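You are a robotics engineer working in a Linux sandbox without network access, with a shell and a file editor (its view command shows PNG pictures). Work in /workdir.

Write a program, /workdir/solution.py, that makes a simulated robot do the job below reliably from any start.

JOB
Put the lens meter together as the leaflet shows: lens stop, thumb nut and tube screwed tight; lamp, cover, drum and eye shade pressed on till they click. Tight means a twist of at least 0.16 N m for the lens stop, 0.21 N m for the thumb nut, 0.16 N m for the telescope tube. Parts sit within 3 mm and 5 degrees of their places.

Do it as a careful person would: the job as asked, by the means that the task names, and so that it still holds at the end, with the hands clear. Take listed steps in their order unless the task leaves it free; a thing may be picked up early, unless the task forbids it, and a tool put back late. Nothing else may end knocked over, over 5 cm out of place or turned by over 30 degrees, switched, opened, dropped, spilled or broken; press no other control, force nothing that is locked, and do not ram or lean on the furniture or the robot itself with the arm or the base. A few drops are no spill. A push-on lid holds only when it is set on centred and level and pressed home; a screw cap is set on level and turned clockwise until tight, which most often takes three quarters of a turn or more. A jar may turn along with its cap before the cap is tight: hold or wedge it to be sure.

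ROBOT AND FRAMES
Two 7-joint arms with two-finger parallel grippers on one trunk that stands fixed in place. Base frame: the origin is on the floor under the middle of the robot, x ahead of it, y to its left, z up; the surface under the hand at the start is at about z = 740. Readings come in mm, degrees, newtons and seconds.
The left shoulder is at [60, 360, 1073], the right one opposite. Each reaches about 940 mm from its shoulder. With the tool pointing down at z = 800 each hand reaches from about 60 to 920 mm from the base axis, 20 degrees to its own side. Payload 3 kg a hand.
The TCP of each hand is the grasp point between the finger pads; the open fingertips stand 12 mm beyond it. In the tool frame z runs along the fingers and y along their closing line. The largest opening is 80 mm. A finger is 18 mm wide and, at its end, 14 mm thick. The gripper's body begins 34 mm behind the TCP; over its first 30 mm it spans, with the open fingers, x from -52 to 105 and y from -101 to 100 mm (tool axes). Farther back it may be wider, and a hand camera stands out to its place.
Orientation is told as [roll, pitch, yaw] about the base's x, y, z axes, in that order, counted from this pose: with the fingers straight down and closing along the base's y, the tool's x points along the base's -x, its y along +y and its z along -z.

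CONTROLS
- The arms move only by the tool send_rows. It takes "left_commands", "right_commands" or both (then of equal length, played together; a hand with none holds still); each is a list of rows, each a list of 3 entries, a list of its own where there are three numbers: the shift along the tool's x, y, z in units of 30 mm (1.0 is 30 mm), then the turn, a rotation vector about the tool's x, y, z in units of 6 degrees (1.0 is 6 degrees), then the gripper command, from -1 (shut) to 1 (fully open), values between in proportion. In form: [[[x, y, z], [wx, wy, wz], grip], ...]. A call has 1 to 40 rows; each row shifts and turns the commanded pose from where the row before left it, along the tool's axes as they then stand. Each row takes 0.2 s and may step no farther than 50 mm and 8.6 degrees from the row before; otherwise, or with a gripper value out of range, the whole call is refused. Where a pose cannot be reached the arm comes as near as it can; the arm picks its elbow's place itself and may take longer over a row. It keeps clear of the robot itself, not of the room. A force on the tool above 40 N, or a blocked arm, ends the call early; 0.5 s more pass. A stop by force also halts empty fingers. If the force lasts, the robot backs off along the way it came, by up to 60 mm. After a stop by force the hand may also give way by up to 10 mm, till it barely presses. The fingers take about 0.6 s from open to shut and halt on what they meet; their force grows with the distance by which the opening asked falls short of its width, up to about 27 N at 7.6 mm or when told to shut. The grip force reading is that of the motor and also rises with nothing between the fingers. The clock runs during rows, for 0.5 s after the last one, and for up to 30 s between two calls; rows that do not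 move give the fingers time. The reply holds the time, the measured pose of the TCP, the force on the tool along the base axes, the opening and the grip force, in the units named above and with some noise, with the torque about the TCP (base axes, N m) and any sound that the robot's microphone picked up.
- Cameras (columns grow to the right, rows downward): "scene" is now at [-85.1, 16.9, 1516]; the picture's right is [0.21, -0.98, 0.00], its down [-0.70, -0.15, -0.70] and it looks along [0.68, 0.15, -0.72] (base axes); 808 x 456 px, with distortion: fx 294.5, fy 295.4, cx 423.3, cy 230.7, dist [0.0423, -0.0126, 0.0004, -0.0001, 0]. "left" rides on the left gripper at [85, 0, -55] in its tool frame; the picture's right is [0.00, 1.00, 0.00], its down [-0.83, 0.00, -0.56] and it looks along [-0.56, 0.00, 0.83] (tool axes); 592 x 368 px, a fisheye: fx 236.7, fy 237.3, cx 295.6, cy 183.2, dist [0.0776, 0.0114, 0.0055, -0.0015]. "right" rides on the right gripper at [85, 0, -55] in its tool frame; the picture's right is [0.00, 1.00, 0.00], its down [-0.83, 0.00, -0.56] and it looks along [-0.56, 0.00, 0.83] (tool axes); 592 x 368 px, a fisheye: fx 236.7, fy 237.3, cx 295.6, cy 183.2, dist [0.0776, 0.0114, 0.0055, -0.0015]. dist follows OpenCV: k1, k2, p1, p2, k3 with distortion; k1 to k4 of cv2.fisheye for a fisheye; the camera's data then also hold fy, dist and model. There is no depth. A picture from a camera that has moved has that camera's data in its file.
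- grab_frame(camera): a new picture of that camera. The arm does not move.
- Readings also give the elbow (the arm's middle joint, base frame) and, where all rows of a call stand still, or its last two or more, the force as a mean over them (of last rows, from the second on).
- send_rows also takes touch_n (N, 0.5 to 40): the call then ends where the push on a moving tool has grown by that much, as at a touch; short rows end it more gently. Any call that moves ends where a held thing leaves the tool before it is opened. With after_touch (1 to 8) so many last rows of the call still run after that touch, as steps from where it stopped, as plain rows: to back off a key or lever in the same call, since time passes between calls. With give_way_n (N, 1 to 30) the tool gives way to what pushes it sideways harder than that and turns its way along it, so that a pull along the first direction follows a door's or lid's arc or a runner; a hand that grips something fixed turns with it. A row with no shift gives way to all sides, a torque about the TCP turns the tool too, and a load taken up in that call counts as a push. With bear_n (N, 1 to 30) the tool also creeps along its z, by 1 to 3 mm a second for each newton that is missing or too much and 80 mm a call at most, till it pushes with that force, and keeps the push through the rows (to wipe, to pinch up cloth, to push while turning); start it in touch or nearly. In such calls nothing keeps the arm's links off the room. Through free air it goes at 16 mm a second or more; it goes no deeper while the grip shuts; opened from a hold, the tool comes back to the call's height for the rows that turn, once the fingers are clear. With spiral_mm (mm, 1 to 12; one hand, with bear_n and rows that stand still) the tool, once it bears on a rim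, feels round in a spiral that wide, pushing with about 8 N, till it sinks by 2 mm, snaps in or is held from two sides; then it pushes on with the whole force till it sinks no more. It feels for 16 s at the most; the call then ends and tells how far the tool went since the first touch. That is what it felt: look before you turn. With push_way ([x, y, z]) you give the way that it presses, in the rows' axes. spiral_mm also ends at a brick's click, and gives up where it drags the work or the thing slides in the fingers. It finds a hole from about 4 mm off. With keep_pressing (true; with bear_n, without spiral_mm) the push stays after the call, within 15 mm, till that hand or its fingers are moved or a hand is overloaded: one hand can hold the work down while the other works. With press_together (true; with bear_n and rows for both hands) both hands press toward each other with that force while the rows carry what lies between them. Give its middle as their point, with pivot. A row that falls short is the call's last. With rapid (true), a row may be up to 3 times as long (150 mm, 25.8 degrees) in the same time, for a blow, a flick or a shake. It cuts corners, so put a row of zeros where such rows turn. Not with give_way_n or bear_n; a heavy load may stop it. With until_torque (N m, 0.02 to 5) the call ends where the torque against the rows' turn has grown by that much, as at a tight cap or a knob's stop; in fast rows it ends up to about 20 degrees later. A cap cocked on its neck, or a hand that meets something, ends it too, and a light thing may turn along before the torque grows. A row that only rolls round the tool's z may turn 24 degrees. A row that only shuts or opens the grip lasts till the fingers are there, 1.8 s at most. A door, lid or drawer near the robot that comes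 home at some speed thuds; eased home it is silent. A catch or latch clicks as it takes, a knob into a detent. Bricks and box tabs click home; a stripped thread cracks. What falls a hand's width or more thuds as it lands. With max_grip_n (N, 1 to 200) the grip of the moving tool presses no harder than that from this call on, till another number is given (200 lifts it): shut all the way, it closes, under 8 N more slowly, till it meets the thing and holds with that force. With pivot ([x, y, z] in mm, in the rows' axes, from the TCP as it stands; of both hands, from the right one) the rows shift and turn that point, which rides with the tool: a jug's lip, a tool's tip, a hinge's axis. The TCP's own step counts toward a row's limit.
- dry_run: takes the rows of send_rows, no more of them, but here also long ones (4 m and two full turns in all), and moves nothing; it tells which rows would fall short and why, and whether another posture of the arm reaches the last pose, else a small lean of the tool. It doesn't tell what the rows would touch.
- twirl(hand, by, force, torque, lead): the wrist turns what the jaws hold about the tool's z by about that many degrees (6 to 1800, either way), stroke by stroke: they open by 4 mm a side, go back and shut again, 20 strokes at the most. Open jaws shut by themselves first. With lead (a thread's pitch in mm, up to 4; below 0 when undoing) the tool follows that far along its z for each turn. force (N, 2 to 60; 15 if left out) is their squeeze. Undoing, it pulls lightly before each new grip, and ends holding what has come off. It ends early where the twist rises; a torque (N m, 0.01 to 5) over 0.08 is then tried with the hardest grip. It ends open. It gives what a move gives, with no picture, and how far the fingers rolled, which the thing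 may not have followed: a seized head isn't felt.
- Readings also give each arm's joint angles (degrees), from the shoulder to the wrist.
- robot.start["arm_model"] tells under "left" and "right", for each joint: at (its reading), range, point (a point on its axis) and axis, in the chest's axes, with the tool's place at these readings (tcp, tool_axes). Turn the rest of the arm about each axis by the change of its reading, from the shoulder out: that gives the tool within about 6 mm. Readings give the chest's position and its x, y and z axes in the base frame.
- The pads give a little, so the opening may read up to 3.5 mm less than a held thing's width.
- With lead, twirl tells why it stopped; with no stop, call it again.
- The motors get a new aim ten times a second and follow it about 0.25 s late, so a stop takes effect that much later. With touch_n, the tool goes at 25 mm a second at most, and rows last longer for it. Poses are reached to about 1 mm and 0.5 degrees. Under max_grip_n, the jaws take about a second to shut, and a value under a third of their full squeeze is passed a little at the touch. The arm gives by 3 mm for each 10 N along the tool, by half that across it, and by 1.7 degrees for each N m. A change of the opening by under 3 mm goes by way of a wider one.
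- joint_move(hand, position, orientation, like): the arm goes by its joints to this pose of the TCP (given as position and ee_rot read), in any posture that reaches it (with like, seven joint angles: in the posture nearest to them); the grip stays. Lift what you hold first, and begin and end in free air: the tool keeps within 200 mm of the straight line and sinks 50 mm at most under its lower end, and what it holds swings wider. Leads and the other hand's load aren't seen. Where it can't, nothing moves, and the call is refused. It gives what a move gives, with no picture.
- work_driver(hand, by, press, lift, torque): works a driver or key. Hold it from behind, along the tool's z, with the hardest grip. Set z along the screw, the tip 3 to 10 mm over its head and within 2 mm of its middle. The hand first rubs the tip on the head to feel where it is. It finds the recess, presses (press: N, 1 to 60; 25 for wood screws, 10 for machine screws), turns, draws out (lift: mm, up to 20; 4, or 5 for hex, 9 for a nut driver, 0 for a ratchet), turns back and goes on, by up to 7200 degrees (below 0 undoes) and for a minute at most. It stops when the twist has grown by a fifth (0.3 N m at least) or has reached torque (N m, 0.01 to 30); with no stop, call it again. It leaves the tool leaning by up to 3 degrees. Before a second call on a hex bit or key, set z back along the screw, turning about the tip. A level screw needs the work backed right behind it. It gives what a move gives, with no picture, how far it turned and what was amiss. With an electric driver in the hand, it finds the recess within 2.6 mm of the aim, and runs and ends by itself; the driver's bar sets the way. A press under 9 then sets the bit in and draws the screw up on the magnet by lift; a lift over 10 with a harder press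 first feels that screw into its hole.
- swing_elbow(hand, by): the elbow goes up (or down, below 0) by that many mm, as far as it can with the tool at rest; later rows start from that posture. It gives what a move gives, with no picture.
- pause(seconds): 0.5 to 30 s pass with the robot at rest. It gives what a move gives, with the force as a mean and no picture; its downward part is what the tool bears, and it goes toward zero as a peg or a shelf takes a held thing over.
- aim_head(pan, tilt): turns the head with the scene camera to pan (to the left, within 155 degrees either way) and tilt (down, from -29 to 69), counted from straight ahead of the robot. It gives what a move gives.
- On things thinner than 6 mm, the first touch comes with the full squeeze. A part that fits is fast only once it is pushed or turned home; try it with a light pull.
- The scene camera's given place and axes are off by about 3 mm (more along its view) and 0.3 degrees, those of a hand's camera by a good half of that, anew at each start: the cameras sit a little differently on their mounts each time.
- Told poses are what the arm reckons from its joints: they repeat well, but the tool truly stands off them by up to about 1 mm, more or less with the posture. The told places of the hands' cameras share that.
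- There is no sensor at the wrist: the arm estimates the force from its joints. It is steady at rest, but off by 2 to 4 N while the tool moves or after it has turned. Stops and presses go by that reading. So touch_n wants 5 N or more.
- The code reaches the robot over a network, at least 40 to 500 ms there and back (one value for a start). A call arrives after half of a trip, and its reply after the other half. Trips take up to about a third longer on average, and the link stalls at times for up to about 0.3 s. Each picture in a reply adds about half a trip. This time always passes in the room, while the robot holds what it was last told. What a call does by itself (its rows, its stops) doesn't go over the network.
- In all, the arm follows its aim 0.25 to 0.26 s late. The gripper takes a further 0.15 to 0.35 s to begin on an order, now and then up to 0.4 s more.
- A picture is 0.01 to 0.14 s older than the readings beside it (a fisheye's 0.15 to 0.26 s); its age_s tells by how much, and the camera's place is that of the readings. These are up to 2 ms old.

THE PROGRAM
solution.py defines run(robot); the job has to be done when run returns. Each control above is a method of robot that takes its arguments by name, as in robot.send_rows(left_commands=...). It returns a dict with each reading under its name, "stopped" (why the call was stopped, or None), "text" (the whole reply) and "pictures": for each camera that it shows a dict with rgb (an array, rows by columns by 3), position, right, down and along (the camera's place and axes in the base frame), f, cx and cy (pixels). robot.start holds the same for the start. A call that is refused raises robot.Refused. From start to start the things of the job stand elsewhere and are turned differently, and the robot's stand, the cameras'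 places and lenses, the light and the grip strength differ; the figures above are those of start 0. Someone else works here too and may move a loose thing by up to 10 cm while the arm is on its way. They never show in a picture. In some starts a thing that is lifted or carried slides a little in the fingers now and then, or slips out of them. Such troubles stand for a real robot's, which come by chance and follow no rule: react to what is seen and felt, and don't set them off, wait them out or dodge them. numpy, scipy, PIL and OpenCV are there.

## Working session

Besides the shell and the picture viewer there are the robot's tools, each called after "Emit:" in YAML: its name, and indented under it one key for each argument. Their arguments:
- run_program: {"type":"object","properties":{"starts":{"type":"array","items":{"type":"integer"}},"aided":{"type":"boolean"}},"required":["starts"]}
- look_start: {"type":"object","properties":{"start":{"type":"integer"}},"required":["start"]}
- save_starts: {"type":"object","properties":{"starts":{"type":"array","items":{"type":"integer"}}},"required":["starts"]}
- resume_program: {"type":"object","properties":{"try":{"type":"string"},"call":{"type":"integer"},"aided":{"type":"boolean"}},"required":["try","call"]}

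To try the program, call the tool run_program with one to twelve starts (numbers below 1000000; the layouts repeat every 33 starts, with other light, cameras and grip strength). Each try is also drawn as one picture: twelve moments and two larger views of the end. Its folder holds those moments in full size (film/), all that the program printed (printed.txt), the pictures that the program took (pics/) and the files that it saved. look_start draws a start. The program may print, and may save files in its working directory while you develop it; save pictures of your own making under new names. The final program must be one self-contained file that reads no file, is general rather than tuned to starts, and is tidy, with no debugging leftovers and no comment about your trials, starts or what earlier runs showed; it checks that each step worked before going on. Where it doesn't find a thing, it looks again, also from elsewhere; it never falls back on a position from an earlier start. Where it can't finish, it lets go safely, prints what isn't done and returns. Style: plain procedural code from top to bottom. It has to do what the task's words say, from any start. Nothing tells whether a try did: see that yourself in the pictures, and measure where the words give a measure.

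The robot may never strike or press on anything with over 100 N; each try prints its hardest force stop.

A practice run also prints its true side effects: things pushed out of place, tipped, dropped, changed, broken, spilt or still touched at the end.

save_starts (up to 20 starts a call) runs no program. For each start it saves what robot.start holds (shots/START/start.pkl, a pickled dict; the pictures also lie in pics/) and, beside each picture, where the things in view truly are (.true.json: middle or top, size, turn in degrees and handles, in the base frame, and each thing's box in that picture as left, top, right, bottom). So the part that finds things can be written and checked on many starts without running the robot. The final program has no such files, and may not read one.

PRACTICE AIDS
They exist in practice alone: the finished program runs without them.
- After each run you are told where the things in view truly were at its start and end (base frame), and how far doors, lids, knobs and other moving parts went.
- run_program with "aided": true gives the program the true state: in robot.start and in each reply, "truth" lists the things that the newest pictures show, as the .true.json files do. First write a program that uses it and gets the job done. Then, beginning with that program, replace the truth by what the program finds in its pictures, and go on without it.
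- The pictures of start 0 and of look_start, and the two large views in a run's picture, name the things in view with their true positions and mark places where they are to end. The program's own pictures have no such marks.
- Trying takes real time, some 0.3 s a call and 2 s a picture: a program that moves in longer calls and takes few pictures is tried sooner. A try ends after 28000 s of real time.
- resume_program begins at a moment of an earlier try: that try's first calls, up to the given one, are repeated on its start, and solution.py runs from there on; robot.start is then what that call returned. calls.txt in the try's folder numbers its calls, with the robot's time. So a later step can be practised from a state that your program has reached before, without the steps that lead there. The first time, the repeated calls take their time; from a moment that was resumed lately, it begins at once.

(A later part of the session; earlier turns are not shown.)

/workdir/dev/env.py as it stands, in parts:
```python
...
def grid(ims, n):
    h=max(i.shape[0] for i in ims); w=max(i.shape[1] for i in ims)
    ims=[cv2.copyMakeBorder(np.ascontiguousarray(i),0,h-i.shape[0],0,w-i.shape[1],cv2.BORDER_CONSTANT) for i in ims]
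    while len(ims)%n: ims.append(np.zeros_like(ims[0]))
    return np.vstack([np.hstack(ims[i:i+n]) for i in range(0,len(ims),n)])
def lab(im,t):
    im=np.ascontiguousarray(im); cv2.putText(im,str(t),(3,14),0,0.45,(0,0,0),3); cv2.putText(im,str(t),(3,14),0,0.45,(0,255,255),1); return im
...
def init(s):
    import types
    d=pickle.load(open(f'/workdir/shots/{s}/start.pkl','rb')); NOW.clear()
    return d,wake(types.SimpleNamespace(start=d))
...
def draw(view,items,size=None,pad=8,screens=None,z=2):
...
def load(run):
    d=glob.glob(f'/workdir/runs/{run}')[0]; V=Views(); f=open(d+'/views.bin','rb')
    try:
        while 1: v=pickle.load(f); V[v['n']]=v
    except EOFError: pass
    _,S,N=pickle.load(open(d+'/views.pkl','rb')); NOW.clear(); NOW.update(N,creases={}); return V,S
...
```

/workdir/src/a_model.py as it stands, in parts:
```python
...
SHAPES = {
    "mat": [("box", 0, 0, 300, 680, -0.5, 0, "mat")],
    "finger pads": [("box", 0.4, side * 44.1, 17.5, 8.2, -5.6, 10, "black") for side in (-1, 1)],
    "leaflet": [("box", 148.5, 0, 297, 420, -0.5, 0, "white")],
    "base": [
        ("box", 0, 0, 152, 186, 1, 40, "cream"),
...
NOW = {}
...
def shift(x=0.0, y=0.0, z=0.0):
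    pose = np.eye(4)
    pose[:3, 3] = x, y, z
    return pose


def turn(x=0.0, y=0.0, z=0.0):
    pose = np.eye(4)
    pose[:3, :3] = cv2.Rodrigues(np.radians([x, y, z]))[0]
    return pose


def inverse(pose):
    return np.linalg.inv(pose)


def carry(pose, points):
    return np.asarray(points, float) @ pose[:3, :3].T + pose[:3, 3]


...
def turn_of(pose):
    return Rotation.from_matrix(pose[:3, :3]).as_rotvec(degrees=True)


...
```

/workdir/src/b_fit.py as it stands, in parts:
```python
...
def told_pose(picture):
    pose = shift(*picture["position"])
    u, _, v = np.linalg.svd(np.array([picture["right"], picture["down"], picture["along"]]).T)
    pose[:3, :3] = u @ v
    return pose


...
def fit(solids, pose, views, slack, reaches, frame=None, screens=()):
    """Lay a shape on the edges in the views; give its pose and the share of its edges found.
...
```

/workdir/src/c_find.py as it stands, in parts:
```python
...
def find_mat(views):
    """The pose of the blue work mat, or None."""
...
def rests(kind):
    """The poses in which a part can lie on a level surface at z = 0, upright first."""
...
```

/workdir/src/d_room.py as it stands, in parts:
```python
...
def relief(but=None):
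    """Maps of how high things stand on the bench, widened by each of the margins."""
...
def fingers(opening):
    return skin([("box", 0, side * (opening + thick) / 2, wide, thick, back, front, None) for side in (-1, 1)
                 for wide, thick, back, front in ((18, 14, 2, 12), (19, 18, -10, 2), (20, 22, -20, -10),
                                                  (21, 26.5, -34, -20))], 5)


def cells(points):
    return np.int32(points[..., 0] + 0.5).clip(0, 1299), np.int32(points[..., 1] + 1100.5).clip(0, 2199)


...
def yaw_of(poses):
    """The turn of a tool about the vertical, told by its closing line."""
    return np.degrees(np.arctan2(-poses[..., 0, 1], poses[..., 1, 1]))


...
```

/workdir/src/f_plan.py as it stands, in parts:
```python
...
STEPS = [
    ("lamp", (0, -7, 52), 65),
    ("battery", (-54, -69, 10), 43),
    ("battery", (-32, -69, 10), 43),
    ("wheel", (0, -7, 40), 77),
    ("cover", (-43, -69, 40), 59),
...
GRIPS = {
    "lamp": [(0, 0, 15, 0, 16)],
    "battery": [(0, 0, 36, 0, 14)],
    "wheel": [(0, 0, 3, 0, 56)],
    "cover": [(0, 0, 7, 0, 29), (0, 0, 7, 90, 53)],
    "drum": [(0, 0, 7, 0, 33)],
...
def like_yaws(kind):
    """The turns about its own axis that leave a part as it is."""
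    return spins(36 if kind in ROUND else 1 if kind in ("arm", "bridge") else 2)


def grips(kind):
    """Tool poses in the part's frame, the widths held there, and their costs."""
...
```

```bash
cd /workdir; for s in 3 28; do echo == $s; grep -v -E "^found|^missing|^  (above|near|width)" runs/015_start$s/log.txt | sed "s/(the readings are from after the stop); the commanded pose is now the measured one//; s/the commanded pose is now the measured one/cmd=meas/; s/-9[0-9].0, //g" | awk '!/stroke/ || NR%3==0' | cut -c1-420; done
```

```text
== 3
stop #19 t=29.6 left pitch 8 yaw -0->-4 costs [0.5  0.   0.77] 
  in hand 0.44 [-0.27  0.02 -0.31] [-0. -0.  0.]
  base 0.78 [-0.39  0.13 -0.29] [ 0.1   0.03 -0.02]
    #33 touch; line 
  down [ 0.41 -0.06  5.81]
   stroke 45 0.01 32.7 [(740.0), (-29.0, 798.0)] 75.4
   stroke 315 -0.05 31.5 [(740.0), (60.0, 797.0)] 99.5
   stroke 585 -0.06 32.7 [(740.0), (149.0, 795.0)] 124.7
   stroke 855 -0.05 31.2 [(740.0), (-121.0, 794.0)] 149.7
   stroke 1125 0.12 31.2 [(740.0), (26.0, 793.0)] 176.3
   grip 28.2 0.0
   ramp 2:0.26/31.8/[18.0] 4:0.39/31.8/[17.0] 6:0.48/31.8/[16.0] 9:0.38/31.8/[16.0] 12:0.34/31.8/[16.0] 16:0.17/31.5/[16.0] 20:0.14/30.9/[16.0] 25:0.29/30.6/[16.0] 30:0.54/31.2/[16.0] 36:0.49/31.5/[16.0] 42:0.48/31.8/[16.0] 48:0.4/31.8/[16.0] 54:0.3/31.2/[16.0] 60:0.34/30.6/[16.0] open 0.14
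  seated 0.74 [-0.   -7.   52.08]
bridge #146 t=257.6 right pitch -0 yaw -16->86 costs [0.   0.   0.01] 
  in hand 0.61 [-0.07  0.35 -0.03] [-0.    0.14  0.  ]
  base 0.83 [ 0.52  0.23 -0.22] [-0.04 -0.02 -0.19]
    #160 touch; line 
  down [-0.16  0.25  1.67]
  seated 0.62 [ -0.    71.   125.26]
nut #164 t=294.1 right pitch -0 yaw 30->26 costs [0.   0.   0.06] 
    #173 the held thing left the tool; cmd=meas 
SETBACK the right hand did not get where it was sent
tube #177 t=313.3 right pitch -0 yaw 30->26 costs [0. 0. 0.] 
  in hand 0.45 [0.12 0.06 0.16] [ 0. -0. -0.]
  base 0.73 [-0.41 -0.54  0.58] [-0.14 -0.21  0.06]
    #189 touch; line 
  down [-0.4  -0.04  4.76]
    #192  {'fingers rolled': 720.0, 'strokes': 5}
   twirl 720 436.2 [681.3 -14.4 908.3] 44.19947640308523 [(740.0)] ['fingers rolled: 286.0', 'strokes: 4', 'stopped: the twist at the wrist rose to the torque asked for']
   grip 28.4 -0.01
   ramp 2:0.17/31.2/[-94.0] 4:0.26/31.2/[-94.0] 6:0.33/31.2/[-94.0] 9:0.47/31.5/[-94.0] 12:0.36/31.8/[-94.0] 16:0.33/32.1/[-94.0] 20:0.26/32.4/[-94.0] 25:0.22/32.7/[-94.0] 30:0.06/32.4/[-94.0] 36:-0.19/31.8/[-94.0] 42:0.15/31.2/[-94.0] 48:0.32/31.8/[-94.0] 54:0.45/32.4/[-94.0] 60:0.16/32.7/[-94.0] open -0.1
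  seated 0.5 [ -0.   -7.  122.8]
END real 561 cpu 19 clock 506.8 calls 249 pics 26
== 28
stop #19 t=28.9 left pitch 8 yaw -10->-8 costs [0.5  0.   0.77] 
  in hand 0.49 [-0.31  0.02 -0.38] [ 0. -0. -0.]
  base 0.79 [-1.87 -0.7   0.31] [ 0.14 -0.08 -0.37]
    #33 touch; line 
  down [0.22 0.06 5.89]
   stroke 45 -0.1 31.9 [(740.0), (132.0, 798.0)] 76.1
   stroke 315 -0.12 32.6 [(740.0), (-138.0, 797.0)] 100.3
   stroke 585 -0.02 31.8 [(740.0), (-48.0, 795.0)] 124.3
   stroke 855 -0.02 32.5 [(740.0), (42.0, 794.0)] 148.4
   stroke 1125 -0.03 32.5 [(740.0), (-177.0, 793.0)] 171.9
   grip 26.3 0.05
   ramp 2:0.17/30.9/[177.0] 4:0.45/30.9/[177.0] 6:0.48/30.9/[177.0] 9:0.48/31.4/[177.0] 12:0.35/31.5/[177.0] 16:0.35/31.8/[177.0] 20:0.47/31.9/[177.0] 25:0.2/31.9/[177.0] 30:0.26/31.5/[177.0] 36:0.23/31.0/[177.0] 42:0.37/31.0/[177.0] 48:0.53/31.5/[177.0] 54:0.49/31.9/[177.0] 60:0.25/31.9/[177.0] open 0.1
  seated 0.69 [ 0.   -7.   52.18]
bridge #146 t=251.1 right pitch -8 yaw 93->82 costs [ 0.5  12.63  0.21] 
  in hand 0.62 [0.18 0.12 0.21] [-0.   -0.23 -0.  ]
  base 0.81 [-0.94  1.01 -0.34] [-0.05  0.07 -0.08]
    #160 touch; line 
  down [0.07 0.55 0.95]
  seated 0.61 [ -0.    71.   125.66]
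nut #164 t=287.1 right pitch -0 yaw 30->32 costs [0.   0.25 0.05] 
  in hand 0.53 [ 0.18 -0.05  0.24] [-0.  0. -0.]
  base 0.67 [-0.44  0.3   0.72] [ 0.02 -0.23 -0.09]
    #176 touch; line 
  down [ 0.35  0.01 14.65]
    #179  {'fingers rolled': 720.0, 'strokes': 5}
   twirl 720 422.7 [697.6 -20.3 914.8] -49.002094397228184 [(740.0)] ['fingers rolled: 720.0', 'strokes: 5']
   grip 25.9 0.02
   ramp 2:0.09/28.1/[-98.0] 4:0.09/28.1/[-98.0] 6:0.08/28.1/[-98.0] 9:0.15/28.1/[-98.0] 12:0.04/28.1/[-98.0] 16:0.21/28.1/[-98.0] 20:0.12/28.1/[-98.0] 25:0.22/28.3/[-98.0] 30:0.17/28.8/[-98.0] 36:0.04/29.1/[-98.0] 42:-0.21/29.1/[-98.0] 48:-0.18/28.7/[-98.0] 54:-0.14/28.1/[-98.0] 60:-0.03/28.1/[-98.0] open -0.12
  seated 0.43 [  0.    71.   152.36]
tube #237 t=546.1 right pitch -0 yaw 30->31 costs [0. 0. 0.] 
  dry row 2, 3, 4, 5, 6, 7, 8, 9, 10, 11 (row 2: joint 7 at its end (1 is at the shoulder); short by 7.0 mm and 8.0 degrees; another posture of the arm reaches the last pose)
    #248 the held thing left the tool; cmd=meas 
SETBACK the right hand did not get where it was sent
END real 649 cpu 22 clock 569.0 calls 252 pics 26
```

```bash
cd /workdir && for s in 7 4; do echo == $s; grep -v -E "^found|^missing|^  (above|near|width)|   stroke" runs/015_start$s/log.txt | sed "s/(the readings are from after the stop); the commanded pose is now the measured one//; s/the commanded pose is now the measured one/cmd=meas/; s/-9[0-9].0, //g; s/\/\[-[89][0-9].0\]//g" | cut -c1-330; done; grep -h twirl runs/015_start{3,28}/log.txt | cut -c1-200; grep -E "#(17[1-3]) " runs/015_start3/full.txt | cut -c1-250;  grep -E "#(24[4-9]) " runs/015_start28/full.txt | cut -c1-420
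```

```text
== 7
stop #19 t=27.6 left pitch 8 yaw -60->-1 costs [0.5  0.02 0.78] 
  in hand 0.59 [-0.07  0.04 -0.07] [-0. -0.  0.]
  base 0.85 [ 0.33  0.08 -0.15] [0.14 0.13 0.58]
    #33 touch; line 
  down [0.28 0.   6.32]
   grip 33.9 -0.04
    #134 the held thing left the tool; cmd=meas 
   ramp 2:0.28/30.7/[76.0] 4:0.43/30.7/[76.0] 6:0.58/30.7/[76.0] 9:0.72/30.7/[76.0] 12:0.72/30.7/[76.0] 16:0.69/31.0/[76.0] 20:0.72/31.0/[76.0] 25:0.51/30.2/[76.0] 30:0.5/29.6/[76.0] 36:0.66/29.3/[75.0] 42:0.18/26.1/[75.0] 48:0.39/23.5/[75.0] 54:0.23/0.0/[78.0] 60:0.25/0.0/[78.0] open 0.19
  seated 0.1 [-0.  -7.  52.9]
bridge #146 t=248.8 left pitch -0 yaw -70->-91 costs [0. 0. 0.] 
  in hand 0.66 [ 0.17 -0.19  0.18] [ 0.  -0.3  0. ]
  base 0.25 [-1.23  0.23  0.95] [-0.04 -0.   -1.17]
    #158 touch; line 
  down [ 0.5  -0.12 42.06]
    #159  {'the left tool went since the first touch': [-0.3, -3.5, -0.1]}
  spiral [ 0.5  -3.92 41.86]
    #160  {'the left tool went since the first touch': [-0.3, -3.4, 0.0]}
  spiral [ 0.2  -7.32 41.96]
SETBACK the left hand did not get where it was sent
nut #167 t=311.0 right pitch -0 yaw 40->38 costs [0.   0.   0.05] 
  in hand 0.6 [ 0.05 -0.22  0.07] [-0. -0. -0.]
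  base 0.16 [-0.03  0.51  0.84] [-0.12  0.01 -0.3 ]
    #181 touch; line 
  down [-0.21  0.69  9.57]
    #183  {'heard': 'thud', 'fingers rolled': 80.0, 'strokes': 2}
   twirl 80 343.9 [674.4  64.8 916.1] -42.0 [(740.0)] ['heard: thud', 'fingers rolled: 80.0', 'strokes: 2']
    #184  {'fingers rolled': 496.0, 'strokes': 7}
   twirl 720 415.6 [662.6  62.6 915.8] 11.799999999999999 [(740.0)] ['fingers rolled: 496.0', 'strokes: 7']
    #185  {'fingers rolled': 720.0, 'strokes': 6}
   twirl 720 467.9 [663.9  62.5 916.5] 11.70523602495959 [(740.0)] ['fingers rolled: 720.0', 'strokes: 6']
    #186 it turns too hard, or the strokes slip, at about 0.19 N m {'fingers rolled': 538.0, 'strokes': 8}
   twirl 720 534.4 [663.2  61.9 915.9] -4.700000000000001 [(740.0)] ['fingers rolled: 538.0', 'strokes: 8', 'stopped: it turns too hard, or the strokes slip, at about 0.19 N m']
   grip 33.8 -0.03
   ramp 2:0.02/7.2 4:0.05/7.2 6:0.1/7.2 9:0.02/7.2 12:-0.06/7.2 16:0.0/7.2 20:-0.03/7.2 25:-0.01/7.2 30:-0.07/7.2 36:0.04/7.2 42:-0.08/7.2 48:-0.05/7.2 54:-0.13/7.2 60:-0.25/7.2 open -0.23
  seated 0.19 [  0.    71.   148.88]
tube #242 t=599.2 right pitch -0 yaw 40->38 costs [0. 0. 0.] 
  in hand 0.51 [0.34 0.02 0.42] [-0. -0.  0.]
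  base 0.41 [-0.04 -1.79 -1.36] [-0.04  0.13  2.2 ]
  down [-0.6  -0.17 -3.71]
    #256  {'fingers rolled': 80.0, 'strokes': 2}
   twirl 80 628.2 [596.   66.9 897.8] -39.99930186688147 [(-89.0, 740.0)] ['fingers rolled: 80.0', 'strokes: 2']
    #257 the jaws are shut, and hold nothing {'fingers rolled': 0.0, 'strokes': 0}
   twirl 720 632.5 [596.   66.9 897.8] -39.99930186688147 [(-89.0, 740.0)] ['fingers rolled: 0.0', 'strokes: 0', 'stopped: the jaws are shut, and hold nothing']
   grip 23.0 0.01
   ramp 2:-0.03/0.0 4:-0.07/0.0 6:-0.05/0.0 9:-0.01/0.0 12:0.03/0.0 16:0.02/0.0 20:-0.17/0.0 25:-0.07/0.0 30:0.04/0.0 36:-0.0/0.0 42:-0.15/0.0 48:-0.12/0.0 54:-0.04/0.0 60:-0.18/0.0 open -0.19
  seated 0.22 [  0.    -7.   126.44]
END real 726 cpu 23 clock 696.4 calls 313 pics 29
== 4
stop #19 t=30.6 right pitch 8 yaw -0->0 costs [0.5  0.01 0.77] 
  in hand 0.6 [-0.06 -0.06 -0.04] [ 0. -0. -0.]
  base 0.82 [-1.02  0.57 -0.41] [ 0.04 -0.18  0.02]
    #31 touch; line 
  down [0.01 0.22 6.45]
   grip 41.2 0.03
   ramp 2:0.16/31.7/[165.0] 4:0.12/31.7/[163.0] 6:0.04/31.7/[161.0] 9:0.43/31.7/[160.0] 12:0.25/31.7/[160.0] 16:0.14/31.7/[160.0] 20:0.04/31.4/[160.0] 25:-0.08/31.0/[160.0] 30:0.25/30.7/[160.0] 36:0.48/31.0/[160.0] 42:0.05/31.4/[160.0] 48:0.02/31.7/[160.0] 54:-0.12/31.4/[160.0] 60:-0.3/31.0/[160.0] open -0.37
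  seated 0.83 [ 0.   -7.   52.52]
bridge #144 t=260.0 right pitch -0 yaw 62->0 costs [2.33 0.35 0.25] 
  in hand 0.57 [0.02 0.07 0.02] [ 0.   -0.22  0.  ]
  base 0.88 [ 0.39 -0.49 -0.01] [-0.04 -0.1   0.22]
    #156 touch; line 
  down [0.15 0.13 1.45]
  seated 0.62 [  0.    71.   125.23]
nut #160 t=291.8 right pitch -0 yaw 20->20 costs [0.   0.   0.05] 
  in hand 0.63 [ 0.21 -0.06  0.3 ] [-0.  0.  0.]
  base 0.72 [-0.03  0.27  0.26] [ 0.01 -0.17 -0.06]
    #172 touch; line 
  down [0.17 0.57 8.46]
    #174  {'fingers rolled': 80.0, 'strokes': 2}
   twirl 80 322.6 [ 734.8 -110.   913.4] -59.89982546698619 [(740.0)] ['fingers rolled: 80.0', 'strokes: 2']
    #175  {'fingers rolled': 720.0, 'strokes': 5}
   twirl 720 376.6 [ 734.5 -109.6  910.7] -60.70034906709093 [(740.0)] ['fingers rolled: 720.0', 'strokes: 5']
    #176  {'fingers rolled': 720.0, 'strokes': 5}
   twirl 720 432.2 [ 734.8 -109.3  908.7] -62.10261798457225 [(740.0)] ['fingers rolled: 720.0', 'strokes: 5']
    #177  {'fingers rolled': 720.0, 'strokes': 5}
   twirl 720 487.6 [ 734.8 -110.2  906.3] -62.70209446741012 [(740.0)] ['fingers rolled: 720.0', 'strokes: 5']
   grip 41.4 0.13
   ramp 2:0.2/28.2 4:0.28/28.2 6:0.28/28.2 9:0.37/28.2 12:0.32/28.2 16:0.22/28.5 20:0.26/28.8 25:0.16/29.1 30:0.06/29.1 36:-0.19/28.8 42:-0.44/28.2 48:0.32/28.2 54:0.23/28.8 60:0.01/29.1 open -0.12
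  seated 0.66 [ -0.   71.  150.2]
tube #233 t=560.9 right pitch -0 yaw -10->-10 costs [0. 0. 0.] 
  dry row 2, 3, 4, 5, 6, 7, 8, 9 (row 2: joint 7 at its end (1 is at the shoulder); short by 10.0 mm and 15.0 degrees; another posture of the arm reaches the last pose)
  in hand 0.48 [ 0.01 -0.2   0.02] [-0. -0. -0.]
  base 0.87 [-0.13 -0.22 -0.13] [-0.03 -0.14 -0.  ]
    #247 touch; line 
  down [ 0.07 -0.05  7.26]
    #248 it sank and bears again, or is held from two sides; cmd=meas {'the right tool went since the first touch': [-0.8, -0.7, 0.1]}
  spiral [-0.53 -0.35  6.06]
    #250  {'fingers rolled': 80.0, 'strokes': 2}
   twirl 80 601.2 [ 656.1 -110.7  906.4] -89.30576026793267 [(740.0)] ['fingers rolled: 80.0', 'strokes: 2']
    #251  {'fingers rolled': 720.0, 'strokes': 5}
   twirl 720 659.1 [ 656.4 -109.7  903.4] -90.0001745330138 [(740.0)] ['fingers rolled: 720.0', 'strokes: 5']
    #252 the twist at the wrist rose to the torque asked for {'fingers rolled': 281.0, 'strokes': 4}
   twirl 720 698.9 [ 656.6 -110.   902.6] 38.09947640308522 [(740.0)] ['fingers rolled: 281.0', 'strokes: 4', 'stopped: the twist at the wrist rose to the torque asked for']
   grip 41.0 -0.01
   ramp 2:0.25/32.3 4:0.49/32.3 6:0.67/32.6 9:0.56/32.6 12:0.5/32.6 16:0.29/32.6 20:0.25/32.3 25:0.11/31.7 30:0.53/31.4 36:0.68/32.0 42:0.39/32.6 48:0.14/32.6 54:0.09/32.3 60:-0.08/31.7 open -0.17
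  seated 0.51 [ -0.    -7.   125.22]
END real 880 cpu 22 clock 772.4 calls 308 pics 28
   twirl 80 341.1 [681.2 -15.3 904.6] -53.8 [(-94.0, 740.0)] ['fingers rolled: 80.0', 'strokes: 2']
   twirl 720 396.0 [680.8 -15.  906.9] -53.99877820935426 [(-94.0, 740.0)] ['fingers rolled: 720.0', 'strokes: 5']
   twirl 720 436.2 [681.3 -14.4 908.3] 44.19947640308523 [(-94.0, 740.0)] ['fingers rolled: 286.0', 'strokes: 4', 'stopped: the twist at the wrist rose to the torque asked for']
   twirl 80 316.1 [699.2 -19.1 920.4] -48.700523596914785 [(-98.0, 740.0)] ['fingers rolled: 80.0', 'strokes: 2']
   twirl 720 369.4 [697.1 -19.9 917.1] -48.69738201542777 [(-98.0, 740.0)] ['fingers rolled: 720.0', 'strokes: 5']
   twirl 720 422.7 [697.6 -20.3 914.8] -49.002094397228184 [(-98.0, 740.0)] ['fingers rolled: 720.0', 'strokes: 5']
   twirl 720 475.1 [697.4 -20.1 912.9] -49.004887125354045 [(-98.0, 740.0)] ['fingers rolled: 720.0', 'strokes: 5']
      #171 306.2 send_r {'right_commands': 2} p[693.8, -354.3, 754.9] r[-0.1, -0.1, 30.3] F[-1.8, 0.8, 0.3] T[0.21, -0.16, -0.09] w29.1 g28.1 q[-7, 43, 7, 106, -10, 31, -24]  
      #173 309.1 send_r {'right_commands': 23} p[693.1, -354.2, 934.0] r[-0.2, -0.1, 30.3] F[-1.2, 0.0, 0.5] T[0.16, -0.36, -0.19] w0.0 g22.2 q[-9, 24, 10, 108, -6, 49, -26] stopped in row 9 (right hand): the held thing left the tool; the commanded p
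      #245 559.7 send_r {'right_commands': 4} p[563.8, 141.0, 775.9] r[0.0, 0.1, 30.0] F[-0.7, 0.5, -1.7] T[-0.18, -0.09, -0.08] w42.0 g0.1 q[44, 52, 0, 85, 0, 44, 15]  
      #246 561.8 send_r {'right_commands': 2} p[563.7, 141.0, 775.8] r[0.0, 0.1, 30.0] F[0.5, 0.5, -1.9] T[-0.22, 0.04, -0.06] w32.5 g25.9 q[44, 52, 0, 85, 0, 44, 15]  
      #248 564.6 send_r {'right_commands': 17} p[563.3, 141.1, 927.5] r[0.0, 0.1, 30.0] F[0.7, -0.3, -1.8] T[-0.06, 0.25, -0.14] w0.0 g18.5 q[44, 37, 1, 86, -1, 57, 15] stopped in row 9 (right hand): the held thing left the tool; the commanded pose is now the measured one 
```

```bash
cd /workdir
cd dev; cat > /tmp/q.py <<'E'
import sys; sys.path.insert(0,'/workdir/dev')
from env import *
r='013_start15'
V,S=load(r)
kind='battery'; seat=STEPS[2][1]
maps=relief(); choices, alike = grips(kind), like_yaws(kind)
tools=NOW["base"] @ shift(*seat) @ alike @ choices[0][0]
p=carry(tools[3],fingers(21)); d=maps[0][cells(p)]-p[:,2]; i=d.argmax(); print(carry(inverse(NOW['base']),p[i]),maps[0][cells(p[i])],NOW['base'])
E
python /tmp/q.py
```

```text
[-41.15 -62.16  46.  ] 785.0 [[  -0.02    1.      0.    639.7 ]
 [  -1.     -0.02    0.   -113.08]
 [   0.     -0.      1.    739.36]
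 [   0.      0.      0.      1.  ]]
```

```bash
cd /workdir/dev; cat > /tmp/q.py <<'E'
import sys; sys.path.insert(0,'/workdir/dev')
from env import *
out={}
for s in range(33):
    d,vs=init(s); m=find_mat(vs)
    for v in vs:
        if v['name']=='scene': v['tool']=shift(0,0,3000); NOW['mount']['scene']=inverse(v['tool'])@told_pose(v)
    m=fit(SHAPES["mat"], m, vs, [20, 20, 0, 0, 0, 3], (6, 4, 3, 2))[0]
    best=None
    for x in (145,165,185):
        for y in (-200,-180,-160,-140):
            T,sh=fit(SHAPES["leaflet"], m@shift(x,y)@turn(y=-62), vs, [20, 20, 0, 0, 3, 0.3], (5,4,3,2,2))
            if best is None or sh>best[1]: best=T,sh
    r=inverse(m)@best[0]; out[s]=(m,best[0]); print(s,m[:2,3].round(),r[:2,3].round(),turn_of(r)[1].round(),round(best[1],2),end=' | ')
pickle.dump(out,open('/workdir/tmp/rooms.pkl','wb'))
E
time python /tmp/q.py
```

```text
0 [677. 138.] [ 185. -165.] -63.0 0.63 | 1 [628.  40.] [ 185. -147.] -59.0 0.57 | 2 [627.  91.] [ 181. -169.] -62.0 0.53 | 3 [629.  -8.] [ 165. -169.] -56.0 0.51 | 4 [ 628. -112.] [ 161. -184.] -65.0 0.56 | 5 [579. -61.] [ 183. -173.] -60.0 0.65 | 6 [ 578. -361.] [ 163. -184.] -64.0 0.59 | 7 [580.  41.] [ 170. -173.] -60.0 0.54 | 8 [627. -10.] [ 183. -168.] -63.0 0.67 | 9 [728. -12.] [ 185. -169.] -63.0 0.7 | 10 [677.  88.] [ 167. -157.] -64.0 0.63 | 11 [480. 240.] [ 184. -173.] -62.0 0.62 | 12 [628.  88.] [ 187. -159.] -62.0 0.52 | 13 [625.  88.] [ 181. -170.] -63.0 0.76 | 14 [ 580. -162.] [ 179. -175.] -60.0 0.61 | 15 [ 627. -111.] [ 152. -139.] -72.0 0.45 | 16 [627.  -9.] [ 185. -169.] -63.0 0.49 | 17 [628. -10.] [ 179. -177.] -59.0 0.71 | 18 [629. -10.] [ 183. -156.] -68.0 0.65 | 19 [628. -11.] [ 166. -202.] -59.0 0.56 | 20 [628.  42.] [ 185. -164.] -57.0 0.61 | 21 [ 579. -160.] [ 180. -173.] -61.0 0.69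 | 22 [ 576. -362.] [ 168. -169.] -59.0 0.7 | 23 [573.  40.] [ 147. -185.] -60.0 0.66 | 24 [629. -61.] [ 189. -163.] -61.0 0.61 | 25 [678. -13.] [ 183. -171.] -58.0 0.67 | 26 [630. -11.] [ 186. -174.] -63.0 0.57 | 27 [ 578. -159.] [ 165. -151.] -65.0 0.66 | 28 [582.  41.] [ 183. -181.] -62.0 0.48 | 29 [579. -59.] [ 171. -145.] -60.0 0.5 | 30 [580.  39.] [ 178. -190.] -60.0 0.57 | 31 [579. -60.] [ 153. -207.] -59.0 0.63 | 32 [579.  40.] [ 168. -151.] -61.0 0.7 | 
real	0m23.265s
user	0m22.721s
sys	0m0.276s
```

```bash
cd /workdir/dev; cat > /tmp/q.py <<'E'
import sys; sys.path.insert(0,'/workdir/dev')
from env import *
ims=[]
for r in ['014_start%d'%s for s in (2,28,15,7,3,4)]+['013_start25']:
    V,S=load(r); q=inverse(NOW['mat'])@NOW['leaflet']; print(r,NOW['mat'][:2,3].round(),q[:2,3].round(),turn_of(q).round())
    if r[-2:] in('15','t3'):
        for n in sorted(V)[3:5]: ims.append(draw(V[n],[(SHAPES['leaflet'],NOW['leaflet']),(SHAPES['mat'],NOW['mat'])],z=1))
cv2.imwrite('/workdir/tmp/a.png',grid(ims,2))
E
python /tmp/q.py
```

```text
014_start2 [626.  90.] [ 181. -171.] [  0. -64.   0.]
014_start28 [578.  39.] [ 179. -186.] [ -1. -64.  -1.]
014_start15 [ 627. -111.] [ 154. -138.] [ -0. -60.  -0.]
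014_start7 [579.  41.] [ 180. -173.] [ -0. -62.  -0.]
014_start3 [628. -11.] [ 179. -171.] [  0. -62.   0.]
014_start4 [ 627. -112.] [ 153. -191.] [  0. -63.   0.]
013_start25 [677.  -9.] [ 182. -173.] [ -0. -63.  -0.]
```

View /workdir/tmp/a.png

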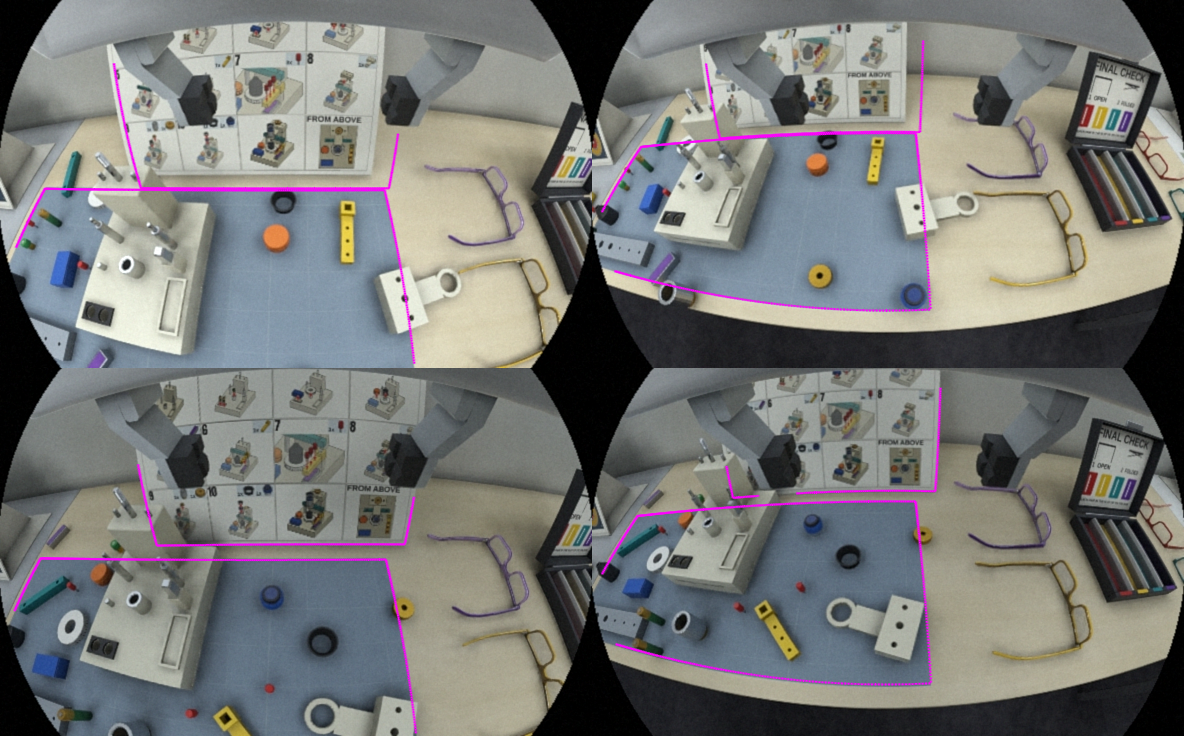

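```bash
cd /workdir/dev; cat > /tmp/q.py <<'E'
import sys; sys.path.insert(0,'/workdir/dev')
from env import *
R=pickle.load(open('/workdir/tmp/rooms.pkl','rb')); o=[]
for s in range(33):
    d,vs=init(s); m=R[s][0]
    for v in vs:
        if v['name']=='scene': v['tool']=shift(0,0,3000); NOW['mount']['scene']=inverse(v['tool'])@told_pose(v)
    T,sh=fit(SHAPES["leaflet"], m@shift(180,-172)@turn(y=-62.5), vs, [20, 20, 0, 0, 0.1, 0.1], (3,2,2))
    o.append([*(inverse(m)@T)[:2,3],sh*100,yaw_of(m)*10])
print(np.round(o).astype(int).T)
for k in SHAPES:
    if k in GRIPS: print(k,[(round(np.degrees(np.arccos(r[2,2]))),round(r[2,3],1)) for r in rests(k)])
ims=[]
for r,ns in (('015_start3',(174,177)),('015_start28',(249,252))):
    V,S=load(r)
    for n in ns: ims.append(lab(np.uint8(V[n]['rgb'])[::-1,::-1,::-1],n))
cv2.imwrite('/workdir/tmp/a.png',grid(ims,2))
E
python /tmp/q.py
```

```text
[[ 181  181  179  179  180  181  178  180  183  184  179  182  181  181  179  181  181  179  183  180  183  180  179  181  180  181  182  179  181  182  180  179  179]
 [-170 -169 -170 -171 -173 -171 -171 -173 -169 -172 -174 -172 -170 -170 -172 -173 -170 -169 -173 -173 -172 -170 -168 -173 -172 -172 -172 -171 -174 -172 -170 -171 -169]
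 [  48   35   57   49   26   59   37   45   66   69   45   62   31   77   57   41   53   67   61   36   49   65   51   22   45   56   58   50   30   31   27   38   35]
 [   0   -1    0    2    2   -1    0    3    0    0    1   -2   -2    0   -1    0   -1    2    0    0    2   -2    0  -14   -1    0   -2    0   -1   -1   -3    1    0]]
lamp [(0, np.float64(0.0)), (90, np.float64(7.9)), (180, np.float64(24.0))]
battery [(0, np.float64(0.0)), (90, np.float64(6.9)), (180, np.float64(48.0))]
wheel [(0, np.float64(0.0)), (180, np.float64(12.0)), (90, np.float64(28.0))]
cover [(0, np.float64(0.0)), (180, np.float64(22.8)), (90, np.float64(14.6)), (90, np.float64(14.6)), (90, np.float64(26.6)), (90, np.float64(26.6))]
drum [(0, np.float64(0.0)), (180, np.float64(20.0)), (90, np.float64(16.5))]
stop [(0, np.float64(0.0)), (90, np.float64(16.6)), (180, np.float64(45.0))]
table [(0, np.float64(0.0)), (90, np.float64(7.0)), (90, np.float64(7.0)), (180, np.float64(18.0)), (90, np.float64(56.0)), (90, np.float64(56.0))]
pad [(0, np.float64(0.0)), (180, np.float64(14.6)), (90, np.float64(9.0)), (90, np.float64(9.0)), (90, np.float64(28.0)), (90, np.float64(28.0))]
arm [(0, np.float64(0.0)), (90, np.float64(10.3)), (90, np.float64(10.3)), (173, np.float64(21.1)), (90, np.float64(10.0)), (90, np.float64(76.0))]
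pin [(0, np.float64(0.0)), (90, np.float64(4.9)), (180, np.float64(25.6))]
bridge [(0, np.float64(0.0)), (180, np.float64(26.0)), (90, np.float64(21.0)), (90, np.float64(36.0)), (90, np.float64(36.0))]
tube [(0, np.float64(0.0)), (90, np.float64(16.0)), (180, np.float64(45.0))]
nut [(0, np.float64(0.0)), (180, np.float64(15.0)), (90, np.float64(15.0))]
eyepiece [(0, np.float64(0.0)), (180, np.float64(32.0)), (90, np.float64(14.8))]
shade [(0, np.float64(0.0)), (180, np.float64(15.0)), (78, np.float64(15.4))]
```

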